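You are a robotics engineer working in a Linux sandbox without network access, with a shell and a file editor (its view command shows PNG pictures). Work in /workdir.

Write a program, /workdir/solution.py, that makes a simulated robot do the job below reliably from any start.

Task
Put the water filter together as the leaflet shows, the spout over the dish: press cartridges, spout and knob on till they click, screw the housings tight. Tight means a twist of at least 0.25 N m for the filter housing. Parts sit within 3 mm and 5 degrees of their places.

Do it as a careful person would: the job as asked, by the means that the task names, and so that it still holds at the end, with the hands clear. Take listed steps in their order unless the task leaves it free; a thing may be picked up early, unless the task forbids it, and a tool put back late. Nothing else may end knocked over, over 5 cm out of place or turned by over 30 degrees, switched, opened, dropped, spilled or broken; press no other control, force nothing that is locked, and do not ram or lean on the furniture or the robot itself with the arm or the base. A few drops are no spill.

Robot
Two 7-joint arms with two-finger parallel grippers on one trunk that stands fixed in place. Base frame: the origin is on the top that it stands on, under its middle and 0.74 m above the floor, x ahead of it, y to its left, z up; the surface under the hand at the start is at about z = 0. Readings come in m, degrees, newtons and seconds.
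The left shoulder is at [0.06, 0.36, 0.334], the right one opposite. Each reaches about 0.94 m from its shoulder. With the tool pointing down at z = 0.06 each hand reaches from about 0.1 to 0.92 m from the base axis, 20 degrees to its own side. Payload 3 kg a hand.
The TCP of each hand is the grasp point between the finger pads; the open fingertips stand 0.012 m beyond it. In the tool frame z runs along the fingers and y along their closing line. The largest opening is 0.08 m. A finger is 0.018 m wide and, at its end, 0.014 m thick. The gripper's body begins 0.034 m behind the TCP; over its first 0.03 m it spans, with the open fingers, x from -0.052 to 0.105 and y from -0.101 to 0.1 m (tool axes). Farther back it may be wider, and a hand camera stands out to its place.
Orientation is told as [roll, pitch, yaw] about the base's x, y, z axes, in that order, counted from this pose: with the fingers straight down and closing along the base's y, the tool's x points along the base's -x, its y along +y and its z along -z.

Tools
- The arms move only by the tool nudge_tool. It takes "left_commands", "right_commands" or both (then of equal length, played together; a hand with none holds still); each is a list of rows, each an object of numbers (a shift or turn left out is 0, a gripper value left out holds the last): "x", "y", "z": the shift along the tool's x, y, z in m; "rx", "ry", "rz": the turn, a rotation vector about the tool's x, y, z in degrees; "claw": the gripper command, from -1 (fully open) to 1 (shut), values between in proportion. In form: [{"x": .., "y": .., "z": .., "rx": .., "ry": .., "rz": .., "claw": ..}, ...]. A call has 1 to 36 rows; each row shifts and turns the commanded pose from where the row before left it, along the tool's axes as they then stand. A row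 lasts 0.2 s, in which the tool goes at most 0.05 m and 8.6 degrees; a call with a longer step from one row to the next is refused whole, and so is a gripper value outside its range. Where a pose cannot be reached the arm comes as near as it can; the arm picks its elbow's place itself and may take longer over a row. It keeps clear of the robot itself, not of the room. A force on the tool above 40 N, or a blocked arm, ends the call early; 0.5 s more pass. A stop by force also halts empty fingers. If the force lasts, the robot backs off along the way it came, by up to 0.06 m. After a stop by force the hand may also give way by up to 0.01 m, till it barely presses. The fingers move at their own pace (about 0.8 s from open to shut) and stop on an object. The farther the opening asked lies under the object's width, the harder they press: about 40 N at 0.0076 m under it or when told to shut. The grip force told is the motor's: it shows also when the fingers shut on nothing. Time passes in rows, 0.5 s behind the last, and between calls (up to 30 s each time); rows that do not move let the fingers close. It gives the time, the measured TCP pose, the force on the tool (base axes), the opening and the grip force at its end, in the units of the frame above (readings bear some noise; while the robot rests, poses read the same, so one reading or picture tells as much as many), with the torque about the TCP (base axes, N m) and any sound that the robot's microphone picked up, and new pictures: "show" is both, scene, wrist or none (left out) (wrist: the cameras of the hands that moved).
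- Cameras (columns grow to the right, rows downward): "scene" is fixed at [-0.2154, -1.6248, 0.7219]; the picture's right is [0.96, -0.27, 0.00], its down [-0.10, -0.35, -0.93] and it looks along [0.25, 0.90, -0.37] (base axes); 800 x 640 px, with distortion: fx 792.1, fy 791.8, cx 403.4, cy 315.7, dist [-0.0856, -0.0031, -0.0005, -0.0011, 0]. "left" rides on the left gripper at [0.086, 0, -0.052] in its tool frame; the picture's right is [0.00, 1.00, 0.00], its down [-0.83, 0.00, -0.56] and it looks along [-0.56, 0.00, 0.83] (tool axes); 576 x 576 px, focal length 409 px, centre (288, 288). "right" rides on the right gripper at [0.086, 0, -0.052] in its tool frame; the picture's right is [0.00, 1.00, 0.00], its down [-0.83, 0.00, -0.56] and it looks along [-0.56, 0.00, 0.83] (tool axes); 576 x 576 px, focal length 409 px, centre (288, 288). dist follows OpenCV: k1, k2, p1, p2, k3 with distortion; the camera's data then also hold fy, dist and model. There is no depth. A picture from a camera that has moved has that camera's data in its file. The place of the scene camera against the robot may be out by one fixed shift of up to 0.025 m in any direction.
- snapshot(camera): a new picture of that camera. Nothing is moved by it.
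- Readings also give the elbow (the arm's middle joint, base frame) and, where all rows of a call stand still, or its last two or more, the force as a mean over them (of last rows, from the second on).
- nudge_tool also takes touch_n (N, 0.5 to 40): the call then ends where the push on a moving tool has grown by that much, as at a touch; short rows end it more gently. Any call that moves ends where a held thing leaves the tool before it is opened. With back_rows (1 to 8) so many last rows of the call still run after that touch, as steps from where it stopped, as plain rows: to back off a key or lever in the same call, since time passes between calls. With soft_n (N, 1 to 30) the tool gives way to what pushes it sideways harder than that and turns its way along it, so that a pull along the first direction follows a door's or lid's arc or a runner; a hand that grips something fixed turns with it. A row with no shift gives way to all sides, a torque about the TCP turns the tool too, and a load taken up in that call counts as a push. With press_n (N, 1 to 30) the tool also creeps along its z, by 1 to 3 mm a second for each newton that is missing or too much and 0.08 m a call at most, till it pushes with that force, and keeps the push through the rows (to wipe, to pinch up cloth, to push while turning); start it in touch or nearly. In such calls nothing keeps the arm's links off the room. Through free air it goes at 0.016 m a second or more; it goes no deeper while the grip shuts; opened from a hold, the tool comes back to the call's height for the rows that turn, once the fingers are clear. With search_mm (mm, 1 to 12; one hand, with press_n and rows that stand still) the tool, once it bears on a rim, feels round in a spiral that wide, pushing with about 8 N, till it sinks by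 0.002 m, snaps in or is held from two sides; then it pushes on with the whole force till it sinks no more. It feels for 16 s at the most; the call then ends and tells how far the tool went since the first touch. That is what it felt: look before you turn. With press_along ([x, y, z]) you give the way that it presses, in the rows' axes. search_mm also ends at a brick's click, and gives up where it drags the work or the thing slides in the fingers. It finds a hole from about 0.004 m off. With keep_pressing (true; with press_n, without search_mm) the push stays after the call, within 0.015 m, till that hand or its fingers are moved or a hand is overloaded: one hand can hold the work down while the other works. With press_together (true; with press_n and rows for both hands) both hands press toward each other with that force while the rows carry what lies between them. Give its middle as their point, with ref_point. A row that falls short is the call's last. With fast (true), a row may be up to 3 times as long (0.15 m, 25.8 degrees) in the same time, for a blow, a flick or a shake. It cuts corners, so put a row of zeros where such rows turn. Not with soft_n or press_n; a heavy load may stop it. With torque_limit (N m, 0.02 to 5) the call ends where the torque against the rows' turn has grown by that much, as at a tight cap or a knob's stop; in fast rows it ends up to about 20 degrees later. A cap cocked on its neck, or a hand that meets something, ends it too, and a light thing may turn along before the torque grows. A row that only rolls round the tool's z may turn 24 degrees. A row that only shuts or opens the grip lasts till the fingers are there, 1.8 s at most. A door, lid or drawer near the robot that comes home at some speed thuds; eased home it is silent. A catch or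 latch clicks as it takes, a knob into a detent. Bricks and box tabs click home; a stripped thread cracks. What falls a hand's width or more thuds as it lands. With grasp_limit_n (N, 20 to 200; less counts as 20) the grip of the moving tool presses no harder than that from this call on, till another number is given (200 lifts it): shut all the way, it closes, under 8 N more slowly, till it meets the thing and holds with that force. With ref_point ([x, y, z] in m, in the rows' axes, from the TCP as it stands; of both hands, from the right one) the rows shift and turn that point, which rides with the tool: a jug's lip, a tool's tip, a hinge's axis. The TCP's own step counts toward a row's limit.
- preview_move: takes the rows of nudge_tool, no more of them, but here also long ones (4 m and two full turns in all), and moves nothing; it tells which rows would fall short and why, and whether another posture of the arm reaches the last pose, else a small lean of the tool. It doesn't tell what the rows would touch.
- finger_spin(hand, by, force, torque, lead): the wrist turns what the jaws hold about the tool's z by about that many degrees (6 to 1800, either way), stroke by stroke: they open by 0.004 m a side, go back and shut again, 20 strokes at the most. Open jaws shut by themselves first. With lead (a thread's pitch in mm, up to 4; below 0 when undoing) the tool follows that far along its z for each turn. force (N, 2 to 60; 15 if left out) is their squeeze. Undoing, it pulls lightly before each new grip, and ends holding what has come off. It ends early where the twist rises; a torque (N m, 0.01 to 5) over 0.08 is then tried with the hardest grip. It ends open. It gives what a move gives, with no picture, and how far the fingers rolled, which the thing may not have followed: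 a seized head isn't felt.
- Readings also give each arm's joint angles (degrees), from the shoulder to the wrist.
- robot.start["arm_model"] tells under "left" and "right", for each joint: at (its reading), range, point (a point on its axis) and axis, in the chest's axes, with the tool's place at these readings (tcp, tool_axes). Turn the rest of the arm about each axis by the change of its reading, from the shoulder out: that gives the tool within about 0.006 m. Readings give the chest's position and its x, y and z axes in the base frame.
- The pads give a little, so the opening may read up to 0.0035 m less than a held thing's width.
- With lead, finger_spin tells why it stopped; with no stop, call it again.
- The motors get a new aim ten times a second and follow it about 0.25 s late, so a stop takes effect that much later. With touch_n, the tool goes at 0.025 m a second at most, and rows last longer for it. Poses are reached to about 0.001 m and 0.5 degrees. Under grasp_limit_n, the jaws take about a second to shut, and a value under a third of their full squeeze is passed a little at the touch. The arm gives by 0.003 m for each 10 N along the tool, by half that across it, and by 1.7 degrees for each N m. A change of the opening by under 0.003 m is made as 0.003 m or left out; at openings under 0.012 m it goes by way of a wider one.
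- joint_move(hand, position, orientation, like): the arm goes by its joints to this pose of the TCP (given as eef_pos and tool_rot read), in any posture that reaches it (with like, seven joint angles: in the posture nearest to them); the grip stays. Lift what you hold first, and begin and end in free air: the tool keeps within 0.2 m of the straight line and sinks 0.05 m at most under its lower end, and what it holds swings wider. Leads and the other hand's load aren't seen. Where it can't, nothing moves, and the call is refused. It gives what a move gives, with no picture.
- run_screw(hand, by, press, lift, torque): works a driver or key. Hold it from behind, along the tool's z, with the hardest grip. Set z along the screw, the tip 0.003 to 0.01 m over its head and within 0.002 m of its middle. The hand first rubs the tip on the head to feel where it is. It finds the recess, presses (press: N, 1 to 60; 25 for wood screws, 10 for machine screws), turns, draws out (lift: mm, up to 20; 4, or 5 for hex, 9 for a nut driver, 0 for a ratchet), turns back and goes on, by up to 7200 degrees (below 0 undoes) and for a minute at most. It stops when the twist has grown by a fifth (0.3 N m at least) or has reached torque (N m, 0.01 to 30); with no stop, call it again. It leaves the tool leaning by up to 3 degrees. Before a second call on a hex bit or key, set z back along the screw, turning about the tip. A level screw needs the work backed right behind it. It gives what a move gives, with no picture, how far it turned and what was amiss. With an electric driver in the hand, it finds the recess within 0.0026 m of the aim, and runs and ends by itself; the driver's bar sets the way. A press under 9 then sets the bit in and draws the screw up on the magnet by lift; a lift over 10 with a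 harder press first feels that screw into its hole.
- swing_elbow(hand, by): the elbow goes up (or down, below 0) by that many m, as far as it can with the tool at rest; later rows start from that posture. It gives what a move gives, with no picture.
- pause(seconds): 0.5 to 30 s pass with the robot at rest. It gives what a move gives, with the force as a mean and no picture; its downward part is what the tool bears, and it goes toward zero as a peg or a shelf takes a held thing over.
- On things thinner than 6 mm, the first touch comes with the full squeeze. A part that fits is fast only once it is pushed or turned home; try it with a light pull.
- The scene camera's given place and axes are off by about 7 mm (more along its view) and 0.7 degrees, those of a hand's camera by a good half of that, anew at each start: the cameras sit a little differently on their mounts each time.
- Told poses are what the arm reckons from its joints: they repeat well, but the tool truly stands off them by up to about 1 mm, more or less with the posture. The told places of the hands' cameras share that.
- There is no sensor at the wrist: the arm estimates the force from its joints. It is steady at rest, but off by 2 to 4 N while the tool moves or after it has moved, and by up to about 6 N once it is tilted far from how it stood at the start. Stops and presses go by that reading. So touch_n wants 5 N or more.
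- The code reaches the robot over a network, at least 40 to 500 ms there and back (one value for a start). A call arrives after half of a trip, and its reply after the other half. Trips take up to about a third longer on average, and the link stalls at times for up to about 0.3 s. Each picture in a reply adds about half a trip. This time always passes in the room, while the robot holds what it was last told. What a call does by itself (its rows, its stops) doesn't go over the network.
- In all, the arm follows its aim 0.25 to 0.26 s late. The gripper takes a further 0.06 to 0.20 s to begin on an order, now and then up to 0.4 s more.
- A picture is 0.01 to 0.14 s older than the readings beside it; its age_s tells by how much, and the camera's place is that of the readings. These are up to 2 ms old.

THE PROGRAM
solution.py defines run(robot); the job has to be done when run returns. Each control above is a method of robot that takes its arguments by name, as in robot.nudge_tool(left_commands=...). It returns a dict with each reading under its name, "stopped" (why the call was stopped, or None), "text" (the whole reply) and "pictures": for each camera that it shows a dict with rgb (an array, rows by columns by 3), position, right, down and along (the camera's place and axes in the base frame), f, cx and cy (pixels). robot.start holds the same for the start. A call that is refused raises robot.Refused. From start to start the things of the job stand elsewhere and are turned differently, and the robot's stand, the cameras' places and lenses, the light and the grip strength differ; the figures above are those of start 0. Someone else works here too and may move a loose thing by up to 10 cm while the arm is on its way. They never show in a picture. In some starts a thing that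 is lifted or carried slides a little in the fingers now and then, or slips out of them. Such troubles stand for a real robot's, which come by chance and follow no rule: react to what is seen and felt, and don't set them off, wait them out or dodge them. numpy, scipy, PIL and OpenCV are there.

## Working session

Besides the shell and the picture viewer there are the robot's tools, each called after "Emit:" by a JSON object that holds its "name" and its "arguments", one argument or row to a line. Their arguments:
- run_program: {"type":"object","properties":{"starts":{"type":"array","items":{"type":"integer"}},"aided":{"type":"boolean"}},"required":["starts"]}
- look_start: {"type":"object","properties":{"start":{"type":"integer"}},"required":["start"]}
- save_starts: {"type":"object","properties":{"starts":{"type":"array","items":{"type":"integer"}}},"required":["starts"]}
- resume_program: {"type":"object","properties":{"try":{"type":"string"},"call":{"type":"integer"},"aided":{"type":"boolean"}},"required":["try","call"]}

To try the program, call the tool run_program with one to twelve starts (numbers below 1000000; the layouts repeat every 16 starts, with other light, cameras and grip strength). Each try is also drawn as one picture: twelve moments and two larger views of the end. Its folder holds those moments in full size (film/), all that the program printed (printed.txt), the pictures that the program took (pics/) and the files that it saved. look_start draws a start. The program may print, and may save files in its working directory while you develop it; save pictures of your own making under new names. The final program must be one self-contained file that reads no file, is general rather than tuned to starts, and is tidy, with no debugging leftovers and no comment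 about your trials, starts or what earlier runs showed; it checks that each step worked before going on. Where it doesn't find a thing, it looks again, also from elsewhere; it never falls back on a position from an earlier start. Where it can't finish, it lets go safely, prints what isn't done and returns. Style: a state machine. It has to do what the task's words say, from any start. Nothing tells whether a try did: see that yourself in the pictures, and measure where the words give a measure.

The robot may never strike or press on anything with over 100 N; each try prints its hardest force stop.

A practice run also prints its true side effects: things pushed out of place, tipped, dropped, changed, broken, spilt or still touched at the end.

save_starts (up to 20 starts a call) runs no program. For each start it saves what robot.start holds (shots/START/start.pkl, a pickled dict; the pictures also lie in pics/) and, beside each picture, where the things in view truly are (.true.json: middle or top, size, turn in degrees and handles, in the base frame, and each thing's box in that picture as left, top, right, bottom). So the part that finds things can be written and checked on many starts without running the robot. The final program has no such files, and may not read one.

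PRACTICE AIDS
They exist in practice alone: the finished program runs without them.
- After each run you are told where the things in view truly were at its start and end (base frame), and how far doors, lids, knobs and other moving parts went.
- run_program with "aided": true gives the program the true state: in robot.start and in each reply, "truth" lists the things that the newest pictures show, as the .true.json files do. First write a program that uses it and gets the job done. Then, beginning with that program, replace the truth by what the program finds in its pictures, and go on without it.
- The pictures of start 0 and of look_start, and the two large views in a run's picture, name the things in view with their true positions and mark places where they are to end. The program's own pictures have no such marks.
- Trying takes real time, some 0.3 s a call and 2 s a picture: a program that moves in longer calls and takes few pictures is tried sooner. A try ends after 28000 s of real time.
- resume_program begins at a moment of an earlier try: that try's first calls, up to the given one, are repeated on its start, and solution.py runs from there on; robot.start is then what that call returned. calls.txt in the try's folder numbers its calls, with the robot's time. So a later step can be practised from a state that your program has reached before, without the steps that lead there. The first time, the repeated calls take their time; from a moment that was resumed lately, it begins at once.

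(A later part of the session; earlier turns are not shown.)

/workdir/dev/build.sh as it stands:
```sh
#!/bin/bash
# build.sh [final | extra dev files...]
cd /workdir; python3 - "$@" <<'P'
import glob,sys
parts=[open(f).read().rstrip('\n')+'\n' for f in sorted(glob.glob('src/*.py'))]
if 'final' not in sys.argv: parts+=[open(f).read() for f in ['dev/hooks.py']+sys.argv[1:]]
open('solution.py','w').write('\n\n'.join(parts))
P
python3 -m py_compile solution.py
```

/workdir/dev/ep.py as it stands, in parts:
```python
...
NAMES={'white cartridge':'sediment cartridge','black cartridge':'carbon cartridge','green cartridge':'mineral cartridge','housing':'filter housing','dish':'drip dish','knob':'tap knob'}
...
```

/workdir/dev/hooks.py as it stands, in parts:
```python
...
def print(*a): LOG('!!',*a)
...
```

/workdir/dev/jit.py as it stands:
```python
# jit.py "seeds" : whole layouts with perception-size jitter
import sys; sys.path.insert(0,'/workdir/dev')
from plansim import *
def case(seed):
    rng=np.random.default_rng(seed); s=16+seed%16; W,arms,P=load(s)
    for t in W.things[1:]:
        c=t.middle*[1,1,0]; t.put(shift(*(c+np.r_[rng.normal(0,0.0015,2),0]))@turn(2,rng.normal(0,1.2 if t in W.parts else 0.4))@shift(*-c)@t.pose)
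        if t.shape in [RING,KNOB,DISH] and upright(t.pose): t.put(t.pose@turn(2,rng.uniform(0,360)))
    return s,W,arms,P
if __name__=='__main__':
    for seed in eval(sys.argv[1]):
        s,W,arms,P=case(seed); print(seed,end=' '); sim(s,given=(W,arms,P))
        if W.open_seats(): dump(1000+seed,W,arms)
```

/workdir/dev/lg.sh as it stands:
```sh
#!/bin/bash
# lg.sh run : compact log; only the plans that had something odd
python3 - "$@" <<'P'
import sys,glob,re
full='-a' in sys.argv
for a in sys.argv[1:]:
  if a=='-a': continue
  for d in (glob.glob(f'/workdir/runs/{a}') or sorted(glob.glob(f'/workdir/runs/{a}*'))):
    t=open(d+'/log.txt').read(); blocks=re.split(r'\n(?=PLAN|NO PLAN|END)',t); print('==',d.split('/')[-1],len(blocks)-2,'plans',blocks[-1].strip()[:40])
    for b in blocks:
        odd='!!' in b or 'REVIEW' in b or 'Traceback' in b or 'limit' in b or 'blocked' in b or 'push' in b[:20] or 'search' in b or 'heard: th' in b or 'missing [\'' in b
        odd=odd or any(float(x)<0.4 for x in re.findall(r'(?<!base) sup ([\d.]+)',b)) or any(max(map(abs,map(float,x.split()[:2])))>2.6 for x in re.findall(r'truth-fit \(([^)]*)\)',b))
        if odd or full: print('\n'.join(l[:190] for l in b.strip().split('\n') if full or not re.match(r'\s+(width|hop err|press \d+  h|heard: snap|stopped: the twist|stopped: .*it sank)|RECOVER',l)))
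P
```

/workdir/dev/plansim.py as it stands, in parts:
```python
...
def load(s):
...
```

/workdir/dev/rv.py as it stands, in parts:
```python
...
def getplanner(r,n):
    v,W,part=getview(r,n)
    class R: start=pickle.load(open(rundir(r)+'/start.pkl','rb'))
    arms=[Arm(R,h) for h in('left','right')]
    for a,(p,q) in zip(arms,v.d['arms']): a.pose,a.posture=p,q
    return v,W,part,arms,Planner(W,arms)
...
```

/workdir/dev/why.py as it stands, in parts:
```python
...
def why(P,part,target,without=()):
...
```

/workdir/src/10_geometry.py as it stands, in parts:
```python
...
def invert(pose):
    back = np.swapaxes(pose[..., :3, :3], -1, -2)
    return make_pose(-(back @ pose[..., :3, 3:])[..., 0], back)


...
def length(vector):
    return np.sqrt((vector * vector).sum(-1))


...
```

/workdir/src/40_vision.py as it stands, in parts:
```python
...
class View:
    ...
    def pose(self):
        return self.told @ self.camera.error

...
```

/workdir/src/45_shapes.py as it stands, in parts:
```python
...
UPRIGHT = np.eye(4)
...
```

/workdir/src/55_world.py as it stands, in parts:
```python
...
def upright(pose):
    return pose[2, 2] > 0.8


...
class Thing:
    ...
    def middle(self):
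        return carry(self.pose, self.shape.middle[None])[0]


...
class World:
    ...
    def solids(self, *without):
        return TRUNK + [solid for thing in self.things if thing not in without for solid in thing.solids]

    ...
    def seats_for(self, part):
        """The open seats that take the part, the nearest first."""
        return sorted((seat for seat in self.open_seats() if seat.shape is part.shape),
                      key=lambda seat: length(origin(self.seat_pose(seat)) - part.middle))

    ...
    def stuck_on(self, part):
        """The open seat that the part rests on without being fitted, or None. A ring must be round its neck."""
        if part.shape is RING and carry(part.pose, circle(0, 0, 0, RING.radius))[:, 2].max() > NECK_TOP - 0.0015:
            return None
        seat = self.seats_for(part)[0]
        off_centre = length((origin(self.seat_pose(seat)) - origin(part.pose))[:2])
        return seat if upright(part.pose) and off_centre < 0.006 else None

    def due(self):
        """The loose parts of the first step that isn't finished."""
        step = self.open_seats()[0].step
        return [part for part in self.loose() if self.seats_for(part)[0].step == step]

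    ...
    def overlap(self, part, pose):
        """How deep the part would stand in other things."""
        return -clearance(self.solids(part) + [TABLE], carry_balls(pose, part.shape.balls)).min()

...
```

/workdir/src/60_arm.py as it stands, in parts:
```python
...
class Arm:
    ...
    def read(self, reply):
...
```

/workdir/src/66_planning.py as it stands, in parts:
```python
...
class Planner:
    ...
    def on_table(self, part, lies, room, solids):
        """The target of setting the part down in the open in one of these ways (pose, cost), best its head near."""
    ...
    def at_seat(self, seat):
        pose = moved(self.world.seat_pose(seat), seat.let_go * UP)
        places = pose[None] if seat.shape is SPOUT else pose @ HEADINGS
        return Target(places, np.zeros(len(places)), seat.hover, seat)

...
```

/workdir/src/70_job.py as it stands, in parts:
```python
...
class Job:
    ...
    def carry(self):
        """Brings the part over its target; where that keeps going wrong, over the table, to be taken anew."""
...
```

View /workdir/v/a.png

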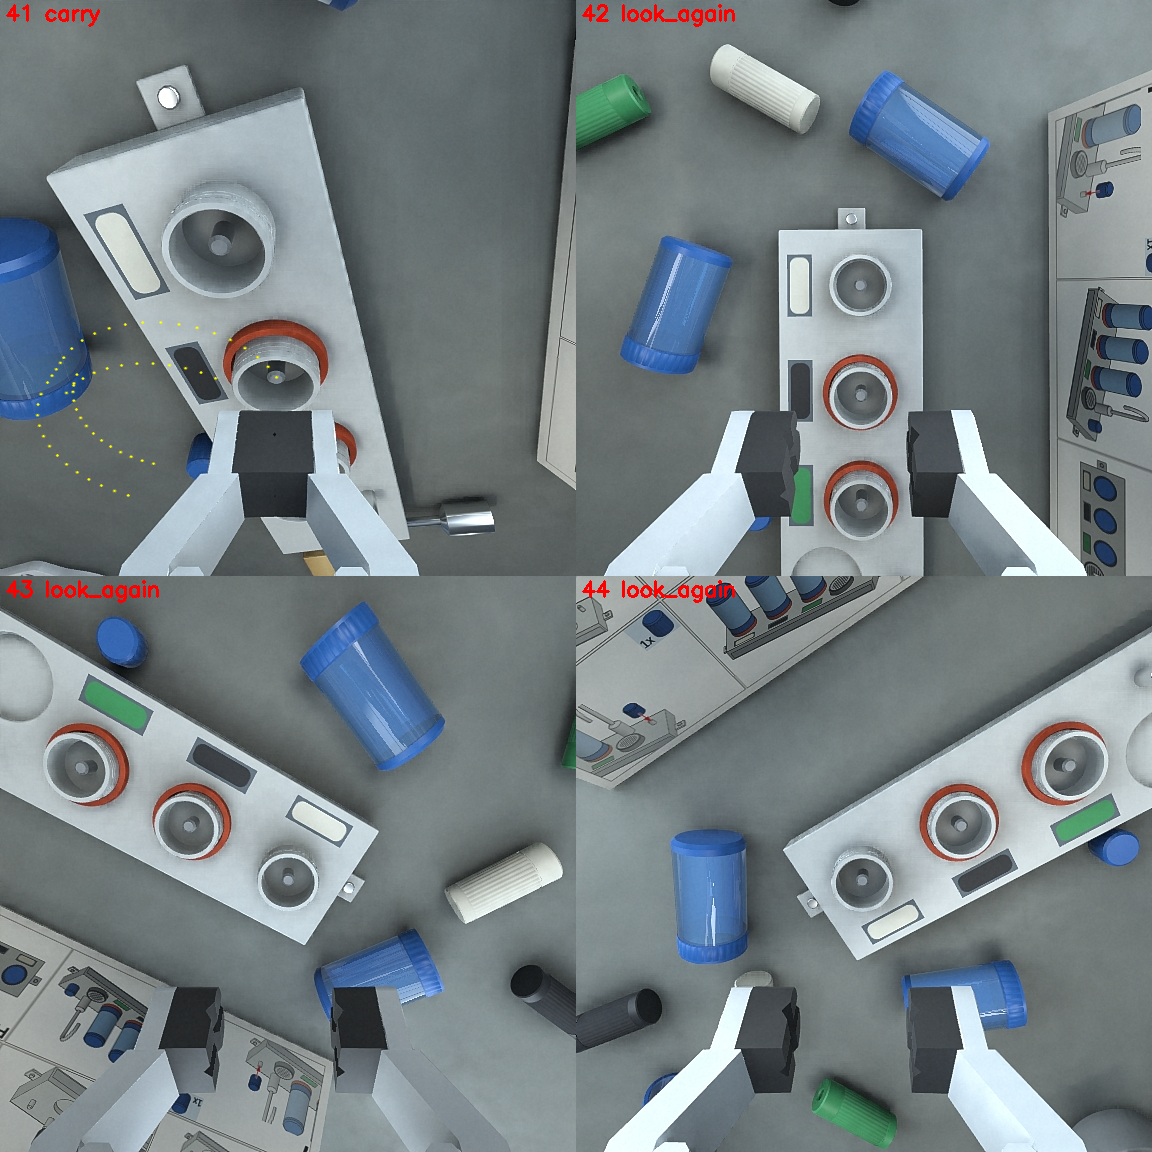

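```bash
cd /workdir && cat src/60_arm.py; cat > dev/slips.py <<'P'
# real slips: where the hand was, and where the part was next seen in truth
import sys,re; sys.path.insert(0,'/workdir/dev')
from ep import *
rows=[]
for d in sorted(glob.glob('/workdir/runs/'+(sys.argv[1] if len(sys.argv)>1 else '03[0-9]*'))):
    r=d.split('/')[-1]; t=open(d+'/log.txt').read()
    for m in re.finditer(r'Setback: stopped in row (\d+) \((\w+) hand\): the held thing left[^\n]*\n\s+\(v(\d+) in (\w+)\)',t):
        n=int(m[3]); D=pickle.load(open(d+'/view%03d.pkl'%n,'rb')); W=World(); part=W.things[D['part']]
        if D['hold'] is None: continue
        at=carry(D['tool']@invert(D['hold']),part.shape.middle[None])[0]; src=carry(D['things'][D['part']],part.shape.middle[None])[0]
        name=NAMES.get(part.shape.name,part.shape.name); others=[carry(P,o.shape.middle[None])[0] for o,P in zip(W.things,D['things']) if o is not part and o.shape is part.shape and P is not None]
        end=None
        for k in range(n+1,n+8):
            try: E=pickle.load(open(d+'/view%03d.pkl'%k,'rb'))
            except Exception: break
            T=[x for x in E['truth'] or [] if x['name']==name and all(length(np.array(x['centre'])-o)>0.02 for o in others)]
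            if T: end=T[0]; break
        rows.append((r,n,m[4],part.shape.name[:7],src,at,end))
        print(r,n,m[4],part.shape.name[:7],'from',src.round(2),'at',at.round(2),'moved %.2f'%length((at-src)[:2]),'end',end and end['centre'],end and end.get('tilt'),'thrown %.2f'%length((np.array(end['centre'])-at)[:2]) if end else '')
P
python3 dev/slips.py | awk '{print}' | cut -c1-150
```

```text
# ---------------------------------------------------------------------------
# One arm: its body, its readings and its moves.
# ---------------------------------------------------------------------------
class Halt(Exception):
    """A move didn't go as planned; the text tells how."""


PALM = np.vstack([
    balls_at((-0.012, 0.012), np.linspace(-0.095, 0.095, 11), -0.042, 0.011),
    balls_at(0, np.linspace(-0.08, 0.08, 5), -0.075, 0.031), balls_at(0, (-0.065, 0.065), -0.128, 0.034),
    [(-0.04, 0, -0.064, 0.022), (0.094, 0, -0.064, 0.026), (0.06, 0, -0.08, 0.015)],
    balls_at(0, 0, (-0.13, -0.17, -0.21, -0.25), 0.05)])
FINGER_BALLS = np.vstack([
    balls_at((-0.008, 0.008), (0.001, 0.013), 0.011, 0.001), balls_at((-0.004, 0.004), (0.005, 0.009), 0.006, 0.005),
    [(0, 0.007, -0.003, 0.009), (0, 0.01, -0.014, 0.01), (0, 0.014, -0.026, 0.013)]])
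# The right arm's links; the left arm is its mirror image.
LINK_BALLS = {
    2: np.array([(0, 0, -0.1, 0.065), (0.0825, 0.055, 0, 0.065), (0.0825, -0.055, 0, 0.065)]),
    3: np.array([(-0.0825, 0.09, 0, 0.065)]),
    4: np.array([(0, 0, -0.23, 0.065), (0, 0.05, -0.16, 0.05), (0, 0.08, -0.08, 0.04), (0, 0.07, 0, 0.055)]),
    5: np.array([(0, 0, 0, 0.058), (0.05, 0.01, 0, 0.055)])}
# How far these points of the hand stay from the middle of an arm's column.
BODY_GUARD = np.vstack([balls_at(0, (-0.055, 0, 0.055), -0.055, 0.157), balls_at(0, 0, (-0.14, -0.2), 0.16),
                        balls_at(0.086, 0, -0.052, 0.118)])


def near_body(tools):
    """Whether the hand is nearer to an arm's column than the robot allows."""
    points = carry(tools, BODY_GUARD[:, :3])
    return ((length(from_column(points)) < BODY_GUARD[:, 3]) & (points[..., 2] < 0.45)).any(-1)


def hand_balls(width):
    finger = FINGER_BALLS + [0, width / 2, 0, 0]
    return np.vstack([finger, finger * [1, -1, 1, 1], PALM])


def tips_height(tools, width):
    balls = carry_balls(tools, hand_balls(width)[:-len(PALM)])
    return (balls[..., 2] - balls[..., 3]).min(-1)


class Arm:
    def __init__(self, robot, hand):
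        self.robot, self.hand, self.side = robot, hand, 1 if hand == "left" else -1
        self.chain = Chain(robot.start["arm_model"][hand], np.array(robot.start["chest position"]))
        self.camera, self.clicked, self.stuck = Camera(), False, False
        self.park = shift(0.25, 0.72 * self.side, 0.46) @ turn(2, 50 * self.side) @ TOOL_DOWN
        self.read(robot.start)

    def read(self, reply):
        rotation = Rotation.from_euler("xyz", reply[f"{self.hand}_tool_rot"], degrees=True).as_matrix()
        self.pose = make_pose(reply[f"{self.hand}_eef_pos"], rotation) @ TOOL_DOWN
        self.posture = self.chain.posture(np.array(reply[f"{self.hand}_joint angles"]))
        self.width = reply[f"{self.hand}_width"]
        heard = reply.get("text", "").partition("heard:")[2].partition("\n")[0]
        if "snap" in heard or "pop" in heard:
            self.clicked = heard.rfind("snap") > heard.rfind("pop")
        return reply

    @property
    def parked(self):
        return length(origin(self.pose) - origin(self.park)) < 0.05

    def easiest(self, pose):
        postures = self.chain.solve(pose)
        return postures[self.chain.strain(postures).argmin()]

    def link_balls(self, postures):
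        frames = self.chain.frames(postures)
        return np.concatenate([carry_balls(frames[..., i, :, :], balls * [1, 1 if i % 2 else -self.side, 1, 1])
                               for i, balls in LINK_BALLS.items()], -2)

    def rows(self, poses):
        steps = invert(np.concatenate([self.pose[None], poses[:-1]])) @ poses
        numbers = np.hstack([origin(steps), np.degrees(turn_between(np.eye(4), steps))])
        return [dict(zip(("x", "y", "z", "rx", "ry", "rz"), row)) for row in numbers.tolist()]

    def nudge(self, rows, **options):
        return self.read(self.robot.nudge_tool(**{f"{self.hand}_commands": rows}, **options))

    def in_reach(self, poses, *onward):
        """Asks the robot whether the arm can follow the poses without meeting its own body."""
        marks = np.unique(np.linspace(0, len(poses) - 1, 24).round().astype(int))
        reply = self.robot.preview_move(**{f"{self.hand}_commands": self.rows(np.array([*poses[marks], *onward]))})
        return "every row is in reach" in reply["text"]

    def travel(self, poses, exactly=True):
        rows = self.rows(np.concatenate([line(self.pose, poses[0], 0.048, 8.4), poses[1:]])) + [{}, {}]
        for first in range(0, len(rows), 36):
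            reply = self.nudge(rows[first:first + 36])
            if reply["stopped"]:
                raise Halt(reply["stopped"])
        if exactly and differ(self.pose, poses[-1], 0.012, 3.5):
            raise Halt("the arm fell short")

    def go(self, pose, step=0.03):
        self.travel(line(self.pose, pose, step))

    def rise(self, height):
        self.go(moved(self.pose, height * UP))

    def follow(self, route, *onward):
        """Takes the route, after making sure that the arm can go on to the poses behind it."""
        for leg in route.legs:
            last = leg is route.legs[-1]
            if last and route.hop is not None:
                stages = math.ceil(np.abs(route.hop - self.posture).max())
                for posture in np.linspace(self.posture, route.hop, stages + 1)[1:]:
                    self.hop(posture)
            if not self.in_reach(leg, *onward * last):
                raise Halt("the way is out of reach")
            self.travel(leg)

    def hop(self, posture):
        """Changes to another posture, high above the table."""
        pose = self.chain.tool(posture)
        angles = Rotation.from_matrix((pose @ TOOL_DOWN)[:3, :3]).as_euler("xyz", degrees=True)
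        reply = self.robot.joint_move(hand=self.hand, position=origin(pose).tolist(), orientation=angles.tolist(),
                                      like=self.chain.readings(posture).tolist())
        if self.read(reply)["stopped"]:
            raise Halt(reply["stopped"])

    def feel(self, pose, step=0.01, force=7):
        """Moves to the pose or until the hand meets something. Returns how far it fell short."""
        step = max(step, length(origin(pose) - origin(self.pose)) / 30)
        self.nudge(self.rows(line(self.pose, pose, step)), touch_n=force)
        return float(length(origin(pose) - origin(self.pose)))

    def press(self, force, **options):
        """Presses straight down, then takes most of the strain off the arm again."""
        self.nudge([{}] * 8, press_n=force, press_along=(-UP @ self.pose[:3, :3]).tolist(), **options)
        if not options:
            self.nudge(self.rows(moved(self.pose, 0.0002 * force * UP)[None]))

    def twist(self, degrees, torque):
        """Turns a housing along its thread. Returns how far, and whether it stopped at that torque."""
        lead = math.copysign(3, degrees)
        text = self.read(self.robot.finger_spin(hand=self.hand, by=degrees, force=15, torque=torque, lead=lead))["text"]
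        return float(text.partition("fingers rolled:")[2].split()[0]), "rose to the torque" in text

    def grip(self, width, seconds=0.2):
        """Opens or shuts the fingers, and waits so long."""
        self.nudge([{"claw": float(np.clip(1 - width / 0.04, -1, 1))}] + [{}] * round(seconds / 0.2))

    def holds(self, width):
        return self.width > 0.002 and abs(self.width - width) < 0.0045

    def look(self):
        picture = self.robot.snapshot(camera=self.hand)["pictures"][self.hand]
        return View(picture, self.camera, self.pose, self.width)
030_start15 63 carry housing from [0.51 0.22 0.03] at [0.52 0.27 0.21] moved 0.05 end [0.303, 0.387, 0.028] 90 thrown 0.25
030_start36 31 grasp green c from [0.21 0.11 0.02] at [0.21 0.11 0.08] moved 0.00 end [0.242, 0.064, 0.017] 90 thrown 0.05
030_start36 48 grasp black c from [0.37 0.27 0.02] at [0.37 0.27 0.08] moved 0.00 end [0.372, 0.259, 0.017] 90 thrown 0.01
030_start36 95 grasp housing from [0.24 0.38 0.03] at [0.24 0.38 0.09] moved 0.00 end [0.257, 0.39, 0.028] 90 thrown 0.02
030_start41 45 grasp housing from [0.19 0.26 0.03] at [0.19 0.26 0.09] moved 0.00 end None None 
031_start36 37 carry housing from [0.51 0.28 0.03] at [0.55 0.42 0.07] moved 0.14 end [0.543, 0.385, 0.028] 90 thrown 0.03
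031_start36 51 carry white c from [0.19 0.06 0.02] at [0.23 0.06 0.08] moved 0.04 end [0.226, 0.055, 0.017] 90 thrown 0.00
031_start38 58 carry green c from [0.2  0.06 0.02] at [0.2  0.06 0.17] moved 0.00 end [0.205, 0.065, 0.017] 90 thrown 0.01
031_start38 74 grasp housing from [0.53 0.27 0.05] at [0.53 0.27 0.09] moved 0.00 end [0.53, 0.268, 0.049] 0 thrown 0.00
031_start38 82 carry housing from [0.14 0.22 0.03] at [0.21 0.08 0.3 ] moved 0.16 end [0.123, 0.118, 0.028] 90 thrown 0.10
031_start41 34 grasp white c from [0.28 0.01 0.02] at [0.28 0.01 0.08] moved 0.00 end [0.268, -0.021, 0.017] 90 thrown 0.03
031_start41 51 carry housing from [0.19 0.25 0.03] at [ 0.23 -0.07  0.1 ] moved 0.33 end [0.3, -0.068, 0.028] 90 thrown 0.07
032_start53 74 carry housing from [0.59 0.47 0.05] at [0.59 0.47 0.28] moved 0.00 end [0.685, 0.478, 0.028] 90 thrown 0.10
032_start55 68 carry housing from [0.45 0.25 0.05] at [0.45 0.24 0.2 ] moved 0.01 end [0.376, 0.285, 0.028] 90 thrown 0.09
032_start55 91 carry housing from [0.42 0.26 0.03] at [0.43 0.25 0.08] moved 0.01 end [0.358, 0.207, 0.028] 90 thrown 0.09
032_start58 28 grasp seal ri from [ 0.13 -0.12  0.  ] at [ 0.13 -0.12  0.06] moved 0.00 end [0.136, -0.083, 0.004] 0 thrown 0.04
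032_start58 85 grasp housing from [0.19 0.05 0.03] at [0.19 0.05 0.09] moved 0.00 end [0.196, 0.045, 0.028] 90 thrown 0.01
032_start61 40 carry black c from [0.39 0.41 0.02] at [0.47 0.45 0.16] moved 0.10 end [0.403, 0.397, 0.017] 90 thrown 0.09
032_start61 81 grasp housing from [0.43 0.52 0.03] at [0.43 0.52 0.09] moved 0.00 end [0.416, 0.528, 0.028] 90 thrown 0.02
032_start63 31 grasp seal ri from [ 0.3  -0.08  0.  ] at [ 0.3  -0.08  0.06] moved 0.00 end [0.3, -0.074, 0.004] 0 thrown 0.00
032_start63 67 carry housing from [0.47 0.29 0.05] at [0.43 0.11 0.2 ] moved 0.19 end [0.421, 0.236, 0.028] 90 thrown 0.13
033_start54 31 carry spout from [ 0.52 -0.15  0.01] at [ 0.59 -0.43  0.16] moved 0.29 end [0.594, -0.433, 0.01] 94 thrown 0.00
033_start55 45 carry white c from [ 0.6  -0.41  0.02] at [ 0.58 -0.43  0.14] moved 0.02 end [0.573, -0.433, 0.043] 180 thrown 0.01
033_start55 62 grasp green c from [ 0.59 -0.41  0.02] at [ 0.59 -0.41  0.08] moved 0.00 end [0.615, -0.376, 0.017] 90 thrown 0.04
033_start55 90 grasp housing from [0.31 0.04 0.03] at [0.31 0.04 0.09] moved 0.00 end [0.301, 0.019, 0.028] 90 thrown 0.02
033_start74 62 carry housing from [ 0.59 -0.35  0.03] at [ 0.53 -0.39  0.08] moved 0.08 end [0.497, -0.364, 0.028] 90 thrown 0.04
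033_start74 73 carry housing from [0.52 0.23 0.03] at [0.51 0.42 0.07] moved 0.18 end [0.513, 0.382, 0.028] 90 thrown 0.03
033_start74 84 grasp housing from [0.1  0.18 0.03] at [0.1  0.18 0.09] moved 0.00 end [0.129, 0.228, 0.028] 90 thrown 0.06
034_start117 25 carry seal ri from [0.29 0.16 0.  ] at [0.39 0.12 0.08] moved 0.11 end [0.344, 0.156, 0.026] 54 thrown 0.06
034_start117 81 carry housing from [0.6  0.48 0.03] at [0.57 0.49 0.08] moved 0.03 end [0.597, 0.488, 0.028] 90 thrown 0.03
034_start85 51 grasp green c from [0.22 0.35 0.02] at [0.21 0.35 0.08] moved 0.00 end [0.223, 0.34, 0.017] 90 thrown 0.02
034_start85 77 grasp housing from [0.23 0.66 0.03] at [0.23 0.66 0.09] moved 0.00 end [0.228, 0.607, 0.028] 90 thrown 0.05
035_start80 40 carry spout from [ 0.42 -0.09  0.08] at [ 0.52 -0.25  0.28] moved 0.19 end [0.421, -0.254, 0.028] 77 thrown 0.10
035_start80 82 carry green c from [0.33 0.32 0.02] at [0.35 0.2  0.05] moved 0.12 end [0.431, 0.08, 0.017] 90 thrown 0.15
035_start80 126 carry housing from [0.5  0.27 0.03] at [0.43 0.25 0.21] moved 0.07 end [0.451, 0.206, 0.028] 90 thrown 0.05
035_start80 140 carry housing from [0.35 0.22 0.03] at [0.38 0.2  0.22] moved 0.04 end [0.135, 0.156, 0.028] 90 thrown 0.25
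035_start80 148 grasp housing from [0.19 0.06 0.05] at [0.19 0.06 0.11] moved 0.00 end [0.225, -0.014, 0.028] 90 thrown 0.08
035_start81 25 carry seal ri from [0.16 0.01 0.  ] at [ 0.28 -0.01  0.07] moved 0.12 end [0.218, 0.018, 0.004] 0 thrown 0.06
035_start81 36 carry white c from [0.36 0.44 0.02] at [0.37 0.45 0.16] moved 0.02 end [0.454, 0.411, 0.017] 90 thrown 0.09
035_start81 85 grasp housing from [0.61 0.45 0.05] at [0.61 0.45 0.09] moved 0.00 end [0.61, 0.451, 0.049] 0 thrown 0.00
035_start81 102 carry spout from [ 0.44 -0.26  0.02] at [ 0.51 -0.3   0.32] moved 0.08 end [0.559, -0.477, 0.01] 94 thrown 0.19
035_start81 115 grasp knob from [0.27 0.02 0.01] at [0.27 0.02 0.07] moved 0.00 end [0.267, 0.034, 0.013] 0 thrown 0.02
035_start82 59 grasp green c from [0.21 0.05 0.02] at [0.21 0.05 0.08] moved 0.00 end [0.195, 0.05, 0.017] 90 thrown 0.02
035_start82 76 carry housing from [0.19 0.27 0.03] at [0.25 0.23 0.24] moved 0.07 end [0.248, 0.24, 0.028] 90 thrown 0.01
035_start82 93 carry dish from [ 0.23 -0.22  0.01] at [ 0.3  -0.19  0.22] moved 0.08 end [0.28, -0.202, 0.01] 0 thrown 0.02
035_start83 42 grasp black c from [0.3  0.12 0.02] at [0.3  0.12 0.08] moved 0.00 end [0.289, 0.105, 0.017] 90 thrown 0.02
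035_start83 68 carry housing from [0.49 0.25 0.05] at [0.49 0.25 0.2 ] moved 0.00 end [0.54, 0.184, 0.028] 90 thrown 0.08
035_start83 79 grasp housing from [0.54 0.18 0.03] at [0.54 0.18 0.09] moved 0.00 end [0.492, 0.148, 0.028] 90 thrown 0.06
035_start83 92 grasp housing from [0.62 0.26 0.03] at [0.62 0.26 0.08] moved 0.00 end [0.71, 0.21, 0.028] 90 thrown 0.10
035_start87 72 grasp housing from [0.43 0.27 0.05] at [0.43 0.27 0.11] moved 0.00 end [0.371, 0.247, 0.028] 90 thrown 0.06
035_start87 83 grasp housing from [0.28 0.38 0.03] at [0.28 0.38 0.09] moved 0.00 end [0.298, 0.326, 0.028] 90 thrown 0.06
035_start88 72 carry housing from [0.25 0.1  0.05] at [0.31 0.06 0.29] moved 0.07 end [0.22, 0.036, 0.028] 90 thrown 0.09
035_start88 90 grasp dish from [ 0.11 -0.25  0.01] at [ 0.11 -0.25  0.07] moved 0.00 end [0.158, -0.187, 0.028] 90 thrown 0.08
035_start88 160 carry dish from [ 0.16 -0.19  0.03] at [ 0.2  -0.06  0.23] moved 0.14 end [0.203, -0.241, 0.01] 0 thrown 0.18
035_start91 62 grasp housing from [0.15 0.13 0.03] at [0.15 0.13 0.09] moved 0.00 end [0.143, 0.127, 0.028] 90 thrown 0.01
035_start91 73 carry housing from [0.33 0.31 0.03] at [0.37 0.27 0.21] moved 0.06 end [0.308, 0.254, 0.028] 90 thrown 0.07
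035_start91 78 carry housing from [0.31 0.25 0.03] at [0.37 0.24 0.21] moved 0.07 end [0.394, 0.26, 0.049] 0 thrown 0.03
035_start91 95 carry spout from [ 0.18 -0.17  0.01] at [ 0.23 -0.09  0.14] moved 0.09 end [0.219, -0.09, 0.01] 94 thrown 0.01
036_start102 39 grasp spout from [ 0.52 -0.15  0.01] at [ 0.52 -0.15  0.07] moved 0.00 end [0.539, -0.152, 0.01] 94 thrown 0.02
036_start103 33 carry seal ri from [ 0.19 -0.26  0.  ] at [ 0.31 -0.21  0.15] moved 0.13 end [0.22, -0.038, 0.004] 0 thrown 0.20
036_start103 41 carry seal ri from [ 0.22 -0.04  0.  ] at [0.42 0.07 0.14] moved 0.23 end [0.078, 0.533, 0.03] 90 thrown 0.58
036_start105 30 carry seal ri from [0.25 0.15 0.  ] at [0.25 0.15 0.14] moved 0.00 end [0.247, 0.172, 0.004] 0 thrown 0.02
036_start105 75 carry white c from [0.53 0.45 0.02] at [0.46 0.46 0.07] moved 0.07 end [0.432, 0.418, 0.017] 90 thrown 0.05
036_start105 109 carry green c from [0.17 0.1  0.02] at [0.33 0.14 0.16] moved 0.16 end [0.264, 0.059, 0.017] 90 thrown 0.10
036_start105 174 grasp housing from [0.5  0.3  0.03] at [0.5  0.3  0.08] moved 0.00 end [0.498, 0.311, 0.028] 90 thrown 0.01
036_start105 179 grasp housing from [0.5  0.31 0.03] at [0.5  0.31 0.07] moved 0.00 end [0.497, 0.295, 0.028] 90 thrown 0.02
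036_start96 77 grasp green c from [0.33 0.32 0.02] at [0.33 0.32 0.06] moved 0.00 end [0.321, 0.314, 0.017] 90 thrown 0.01
036_start96 82 grasp green c from [0.32 0.32 0.02] at [0.32 0.32 0.08] moved 0.00 end [0.326, 0.314, 0.017] 90 thrown 0.01
036_start96 110 carry housing from [0.47 0.26 0.05] at [0.45 0.   0.29] moved 0.26 end [0.471, 0.054, 0.049] 0 thrown 0.06
036_start96 115 carry housing from [0.47 0.05 0.05] at [0.46 0.02 0.29] moved 0.04 end [0.438, 0.127, 0.028] 90 thrown 0.11
036_start97 40 carry green c from [ 0.25 -0.09  0.02] at [ 0.25 -0.09  0.13] moved 0.01 end [0.206, -0.205, 0.017] 90 thrown 0.12
```

```bash
cd /workdir && bash dev/lg.sh 036_start102 -a | sed -n '/301s/,/492s/p' | cut -c1-160; cat dev/plansim.py | head -80; cat dev/psall.sh dev/jt.sh
```

```text
PLAN 301s right spout at [ 0.52  -0.152  0.01 ] grip z144 tilt 90 -> lie
   v38 appro d(-0.6 0.7 -0.0) turn 0 sup 0.84 truth-fit (0.2 1.1 -0.8)
   width 0.0081
   stopped: stopped in row 5 (right hand): the held thing left the tool; the commanded pose is now the measured one
!! Setback: stopped in row 5 (right hand): the held thing left the tool; the commanded pose is now the measured one
   (v39 in grasp)
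RECOVER
   feel off (-0.7 0.1 0.2)
LOOK_AGAIN
PLAN 334s right spout at [ 0.542 -0.153  0.008] grip z142 tilt 100 -> lie
   v43 appro d(44.1 -7.1 -0.0) turn 0 sup 0.78 truth-fit (-46.6 8.2 1.7)
PLAN 343s left black cartridge at [0.307 0.316 0.017] grip z69 tilt 60 -> up
   v44 appro d(-0.3 0.6 -0.0) turn 0 sup 0.89 truth-fit (0.3 -0.2 -0.1)
   width 0.0327
   v45 fit black d(-1.5 0.3 0.1) rot[0 0 0] sup 0.55 truth-fit (-1.1 -0.1 1.2)
   feel off (0.2 0.9 4.8)
   v46 check d(0.0 1.2 -0.0) turn 0 sup 0.77 truth-fit (-0.0 0.2 0.5)
PLAN 399s left black cartridge at [0.39  0.351 0.042] grip z52 tilt 0 -> seat
   v47 appro d(0.1 -0.8 -0.0) turn 0 sup 0.82 truth-fit (-0.1 0.9 0.5)
   width 0.0330
   v48 fit black d(-0.2 0.1 -0.1) rot[ 0 -1  0] sup 0.87 truth-fit (-0.7 0.2 -0.3)
   feel off (0.8 -0.5 12.0)
   press 15  h 5.4 
   press 22  h 3.9 
   heard: snap
   press 30  h 0.3 
   v49 seatfit check black d(1.1 -0.7 -0.1) turn 0.3 s 0.70
PLAN 438s left housing at [0.155 0.122 0.028] grip z82 tilt 48 -> lie
   v50 appro d(0.4 0.1 -0.0) turn 0 sup 0.71 truth-fit (-0.2 0.5 -1.2)
   width 0.0549
   heard: thud
!! Setback: CHAOS housing at [-0.04  0.35  0.16]
   (v51 in carry)
RECOVER
   feel off (-0.5 0.5 0.1)
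LOOK_AGAIN
   hop err 0.0
   hop err 3.0
   hop err 3.0
PLAN 492s right white cartridge at [0.282 0.064 0.017] grip z69 tilt 48 -> up
import sys; sys.path.insert(0,'/workdir/dev')
from lib import *
import time,pickle
class R: pass
def load(s):
    shots,start,truth=survey(s); r=R(); r.start=start
    arms=[Arm(r,h) for h in('left','right')]
    for a in arms:
        a.pose=a.park; Q=a.chain.solve(a.park); a.posture=Q[a.chain.strain(Q).argmin()]
    W=World()
    for th,p in zip(W.things,pickle.load(open(f'/workdir/dev/world{s}.pkl','rb'))): th.put(p)
    t=[t for t in truth if 'dish' in t['name']][0]
    W.parts[-2].put(shift(*t['centre'][:2]))
    return W,arms,Planner(W,arms)
def dump(s,W,arms):
    pickle.dump(([(t.pose,None if t.seat is None else W.seats.index(t.seat),t.set_aside) for t in W.things],[(a.pose,a.posture) for a in arms]),open(f'/tmp/stuck{s}.pkl','wb'))
def stuck(s):
    W,arms,P=load(s); T,A=pickle.load(open(f'/tmp/stuck{s}.pkl','rb'))
    for t,(p,k,n) in zip(W.things,T): t.put(p); t.seat=None if k is None else W.seats[k]; t.set_aside=n
    for a,(p,q) in zip(arms,A): a.pose,a.posture=p,q
    return W,arms,P
def top(W,extra=(),sc=700):
    im=np.full((int(0.9*sc),int(1.3*sc),3),255,np.uint8)
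    px=lambda P: np.round(np.stack([(0.65-P[:,1])*sc,(0.8-P[:,0])*sc],-1)).astype(np.int32)
    for s in TRUNK: cv2.polylines(im,[cv2.convexHull(px(s.corners))],True,(150,150,150),1)
    col={'red':(0,0,255),'green':(0,160,0),'blue':(255,0,0),'white':(0,160,200),'black':(0,0,0),'busy':(128,0,128),'wood':(0,100,150)}
    for t in W.things:
        for s in t.solids: cv2.polylines(im,[cv2.convexHull(px(s.corners))],True,col[t.shape.cue],1,cv2.LINE_AA)
        if t in W.parts and t.pose is not None: cv2.circle(im,tuple(px(origin(t.pose)[None])[0]),2,(0,0,255),-1)
    for B in extra:
        for b,q in zip(B,px(B)): cv2.circle(im,tuple(q),max(1,int(b[3]*sc)),(0,140,255),1,cv2.LINE_AA)
    return im
def sim(s,verbose=False,given=None,until=None):
    W,arms,P=given or load(s); log=[]; t0=time.time(); worst=0
    def settle(a,posture,frm,to): a.posture=a.chain.follow(posture,line(frm,to,0.02))[-1]; a.pose=to
    while W.open_seats() and len(log)<(12 if until else 45) and not (until and until.seat):
        t=time.time(); plan=P.next_plan(); worst=max(worst,time.time()-t)
        if not plan: log.append('STUCK '+','.join(p.shape.name for p in W.due())); dump(s,W,arms); break
        a=plan.arm; part=plan.part; tag=a.hand[0].upper()+part.shape.name[:2]
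        for o in arms:
            if o is not a and length(origin(o.pose)-origin(o.park))>0.05:
                rt=P.way_home(o)
                if rt is None: log.append('NOPARK'); dump(s+100,W,arms); Q=o.chain.solve(o.park); o.posture=Q[o.chain.strain(Q).argmin()]
                else: o.posture=rt.posture
                o.pose=o.park
        if plan.route.hop is not None: tag+='^'
        if isinstance(plan,Push):
            part.put(slid(part,plan.offset-(0.016 if part.shape is SPOUT else 0.006)*unit(plan.offset))); part.set_aside+=1
            settle(a,plan.route.posture,plan.tool,moved(plan.tool,plan.offset+APPROACH*UP)); log.append(tag+'>push%.0f'%(length(plan.offset)*1000)); continue
        pick=plan.tool; settle(a,plan.route.posture,pick,moved(pick,APPROACH*UP))
        sol=P.solids(part); hold=plan.grip.tool
        found=P.carry_route(a,part,hold,plan.grip,plan.target,P.placings(a,part,hold,plan.grip,plan.target,sol),sol)
        if not found: log.append(tag+' NOCARRY'); break
        place,rt=found
        if rt.hop is not None: tag+='~'
        settle(a,rt.posture,place@hold,backed(place@hold,0.05))
        was=upright(part.pose)
        if plan.target.seat: part.seat=plan.target.seat; part.put(W.seat_pose(part.seat)); tag+='!'
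        else:
            part.put(place)
            if upright(place) and not was: tag+='|'
            else: tag+='>aside'; part.set_aside+=1
        if verbose: print(tag,'grip',origin(hold).round(3),'tilt',round(math.degrees(math.acos(-hold[2,2]))),'cost %.1f'%plan.grip.cost,'open %.3f'%plan.opening,'to',origin(place).round(2),'route %.1f %.1f'%(plan.route.cost,rt.cost),'top %.2f'%max(l[:,2,3].max() for l in rt.legs),'q',np.degrees(a.posture).round())
        log.append(tag)
    if until: return log
    print(s-16,'%.0fs/%.0f'%(time.time()-t0,worst),len(log),' '.join(log),flush=True)
    return W,arms,P
if __name__=='__main__':
    v='-v' in sys.argv
    for s in [int(x) for x in sys.argv[1:] if x!='-v']: sim(s+16,v)
def st(s,key):
    W,arms,P=load(s); T,A=pickle.load(open(f'/tmp/stuck{key}.pkl','rb'))
    for t,(p,k,n) in zip(W.things,T): t.put(p); t.seat=None if k is None else W.seats[k]; t.set_aside=n
    for a,(p,q) in zip(arms,A): a.pose,a.posture=p,q
    return W,arms,P
bash /workdir/dev/ps.sh ${@:-0 1 2 3 4 5 6 7 8 9 10 11 12 13 14 15} | awk '{printf "%s %s %s ", $1,$2,$3; for(i=4;i<NF;i++) if ($i ~ /push|STUCK|NO|sp>|~/) printf "%s ",$i; printf "%s; ", $NF}'
cd /workdir; (OMP_NUM_THREADS=1 python3 dev/jit.py "list($1)[0::2]" > /tmp/j1.txt 2>&1 & OMP_NUM_THREADS=1 python3 dev/jit.py "list($1)[1::2]" > /tmp/j2.txt 2>&1; wait)
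cat /tmp/j1.txt /tmp/j2.txt | awk '/STUCK|NO|Error/ || $4>27 {printf "%s L%s %s %s ", $1,$2,$3,$4; for(i=5;i<NF;i++) if ($i ~ /push|STUCK|NO|sp>/) printf "%s ",$i; print $NF}'; cat /tmp/j1.txt /tmp/j2.txt | wc -l
```

```bash
cd /workdir && python3 dev/rv.py 036_start102 38 43 44 42
```

```text
(no output)
```

View /workdir/v/a.png

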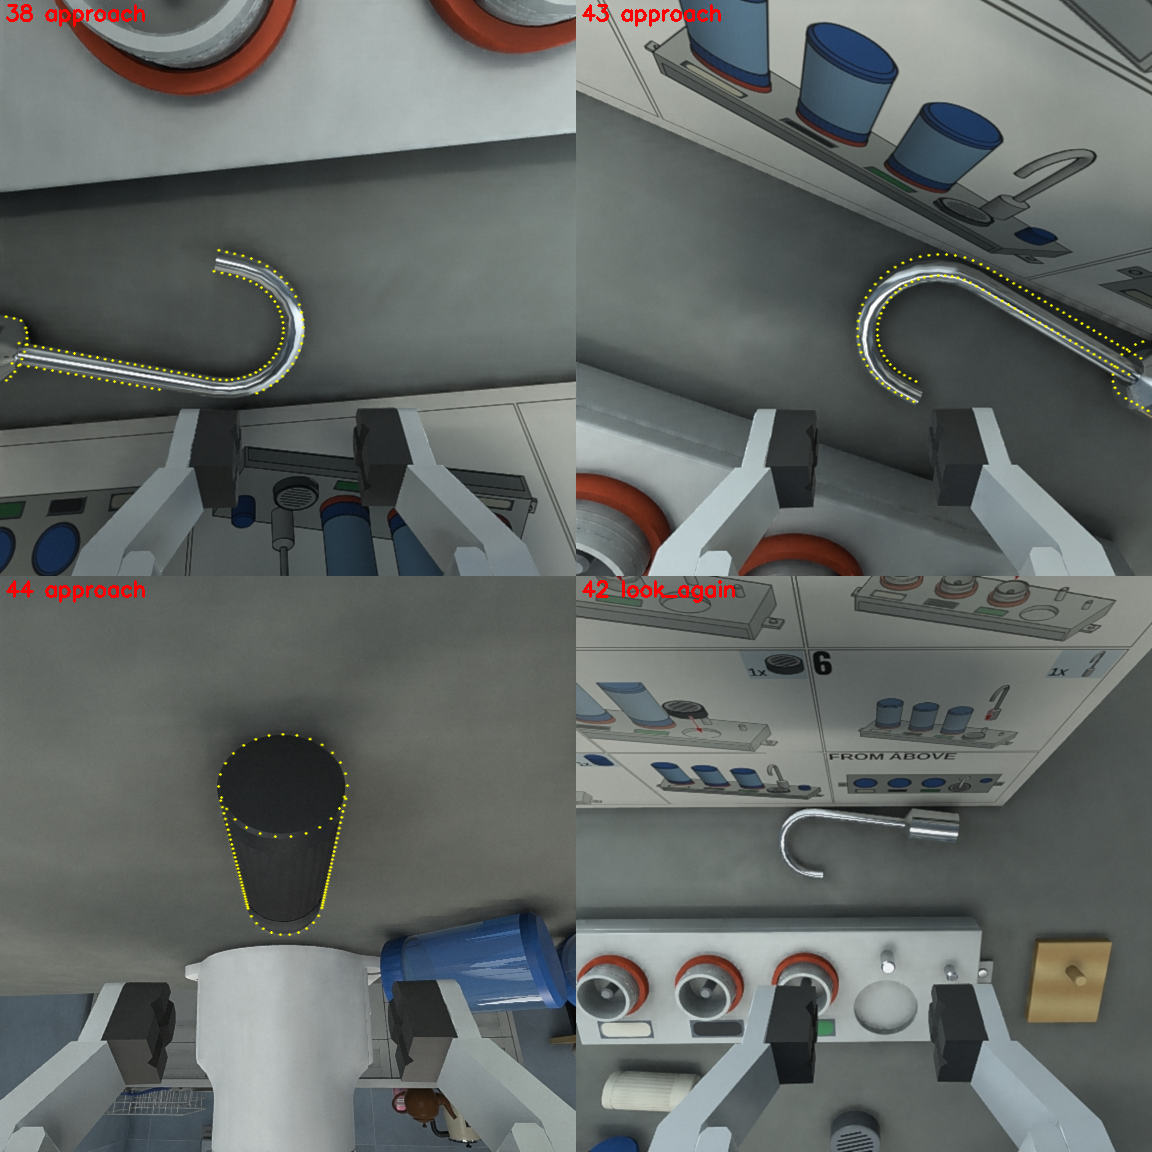

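```bash
cd /workdir && bash dev/build.sh && cat dev/lib.py | head -40; python3 - <<'P'
import sys; sys.path.insert(0,'dev')
from rv import *
from why import why
for r,n in (('036_start110',59),('036_start109',145),('036_start96',178),('036_start99',95)):
    v,W,part,arms,P=getplanner(r,n)
    for part in W.due():
        print(r,part.shape.name,part.middle.round(3),part.pose[:3,2].round(2),part.pose[:3,0].round(2),'ov %.4f'%W.overlap(part,part.pose),'stuck',W.stuck_on(part) is not None,[(t['centre'],t.get('tilt'),t.get('yaw')) for t in v.d['truth'] or [] if part.shape.name.split()[-1] in t['name']])
        T=P.at_seat(W.seats_for(part)[0]) if upright(part.pose) else P.on_table(part,[(UPRIGHT,0)],0.065,P.solids(part))
        why(P,part,T)
P
python3 dev/rv.py x 036_start110:56 036_start110:57 036_start109:142 036_start109:143 036_start96:155 036_start96:156 036_start97:55 036_start97:56 036_start105:251
```

```text
import sys,glob,os
sys.path.insert(0,'/workdir/dev')
from data import *
for f in sorted(glob.glob('/workdir/src/*.py')): exec(compile(open(f).read(),f,'exec'))
def tool_of(st,h): return make_pose(st[h+'_eef_pos'],Rotation.from_euler('xyz',st[h+'_tool_rot'],degrees=True).as_matrix())@TOOL_DOWN
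def views_of(shots,cams=None):
    cams=cams or {'left':Camera(),'right':Camera()}; out=[]
    for sh in shots:
        h,p=next(iter(sh['pictures'].items())); v=View(p,cams[h],tool_of(sh['state'],h),sh['state'][h+'_width']); v.hand=h; out.append(v)
    return out,cams
def crop(v,c,half,scale,pts=(),cols=((0,0,255),(0,255,255),(0,255,0),(255,0,255))):
    u=v.project(np.array([c],float))[0]; M=np.array([[-scale,0,(u[0]+half)*scale],[0,-scale,(u[1]+half)*scale]])
    im=cv2.warpAffine(v.rgb[...,::-1].copy(),M,(int(2*half*scale),)*2,flags=cv2.INTER_CUBIC)
    for P,col in zip(pts,cols):
        if len(P):
            for q in v.project(P)@M[:,:2].T+M[:,2]:
                if np.abs(q).max()<1e4: cv2.circle(im,tuple(np.round(q*16).astype(int)),10,col,-1,cv2.LINE_AA,4)
    return im
def tile(ims,cols,out='/workdir/v/a.png'):
    H=max(a.shape[0] for a in ims);W=max(a.shape[1] for a in ims); o=np.zeros((H*((len(ims)+cols-1)//cols),W*cols,3),np.uint8)
    for i,a in enumerate(ims):
        if a.ndim==2: a=cv2.cvtColor(np.clip(a*255,0,255).astype(np.uint8),cv2.COLOR_GRAY2BGR)
        o[i//cols*H:i//cols*H+a.shape[0],i%cols*W:i%cols*W+a.shape[1]]=a
    cv2.imwrite(out,o)
def calibrated(s):
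    import pickle
    cal=pickle.load(open('/workdir/dev/cal.pkl','rb'))
    shots,start,truth=survey(s); views,cams=views_of(shots)
    for h in cams: cams[h].error=cal[s][1][h]; cams[h].calibrated=True
    return views,cal[s][0],truth,start,shots
def wire(v,solids,im=None,col=(0,255,255)):
    im=v.rgb[...,::-1].copy() if im is None else im
    for s in solids:
        if (carry(invert(v.pose),s.corners)[:,2]>0.01).all():
            cv2.polylines(im,[cv2.convexHull(np.round(v.project(s.corners)).astype(np.int32))],True,col,1,cv2.LINE_AA)
    return im
036_start110 black cartridge [ 0.479 -0.081  0.019] [0.11 0.99 0.06] [ 0.01  0.06 -1.  ] ov 0.0090 stuck False [([0.417, 0.071, 0.073], 1, -90.0), ([0.421, -0.016, 0.085], 4, -55.0), ([0.418, -0.1, 0.073], 0, 77.0)]
  no picks
036_start109 spout [0.38  0.053 0.031] [-0.03  1.   -0.03] [-1.   -0.03  0.03] ov 0.0096 stuck False [([0.344, -0.015, 0.105], 0, -71.0), ([0.47, -0.178, 0.014], 0, -90.0)]
  no picks
036_start96 spout [ 0.329 -0.108  0.033] [-0.01 -1.   -0.02] [-0.99  0.01 -0.11] ov 0.0113 stuck False [([0.384, -0.035, 0.037], 55, -98.0), ([0.35, -0.4, 0.014], 0, -90.0)]
  no picks
036_start99 black cartridge [0.141 0.505 0.017] [0.47 0.88 0.  ] [ 0.  0. -1.] ov -0.0000 stuck False [([0.418, 0.07, 0.074], 0, 34.0), ([0.142, 0.505, 0.017], 90, 152.0), ([0.418, -0.1, 0.073], 1, 34.0)]
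   left 2 
   right 2 
```

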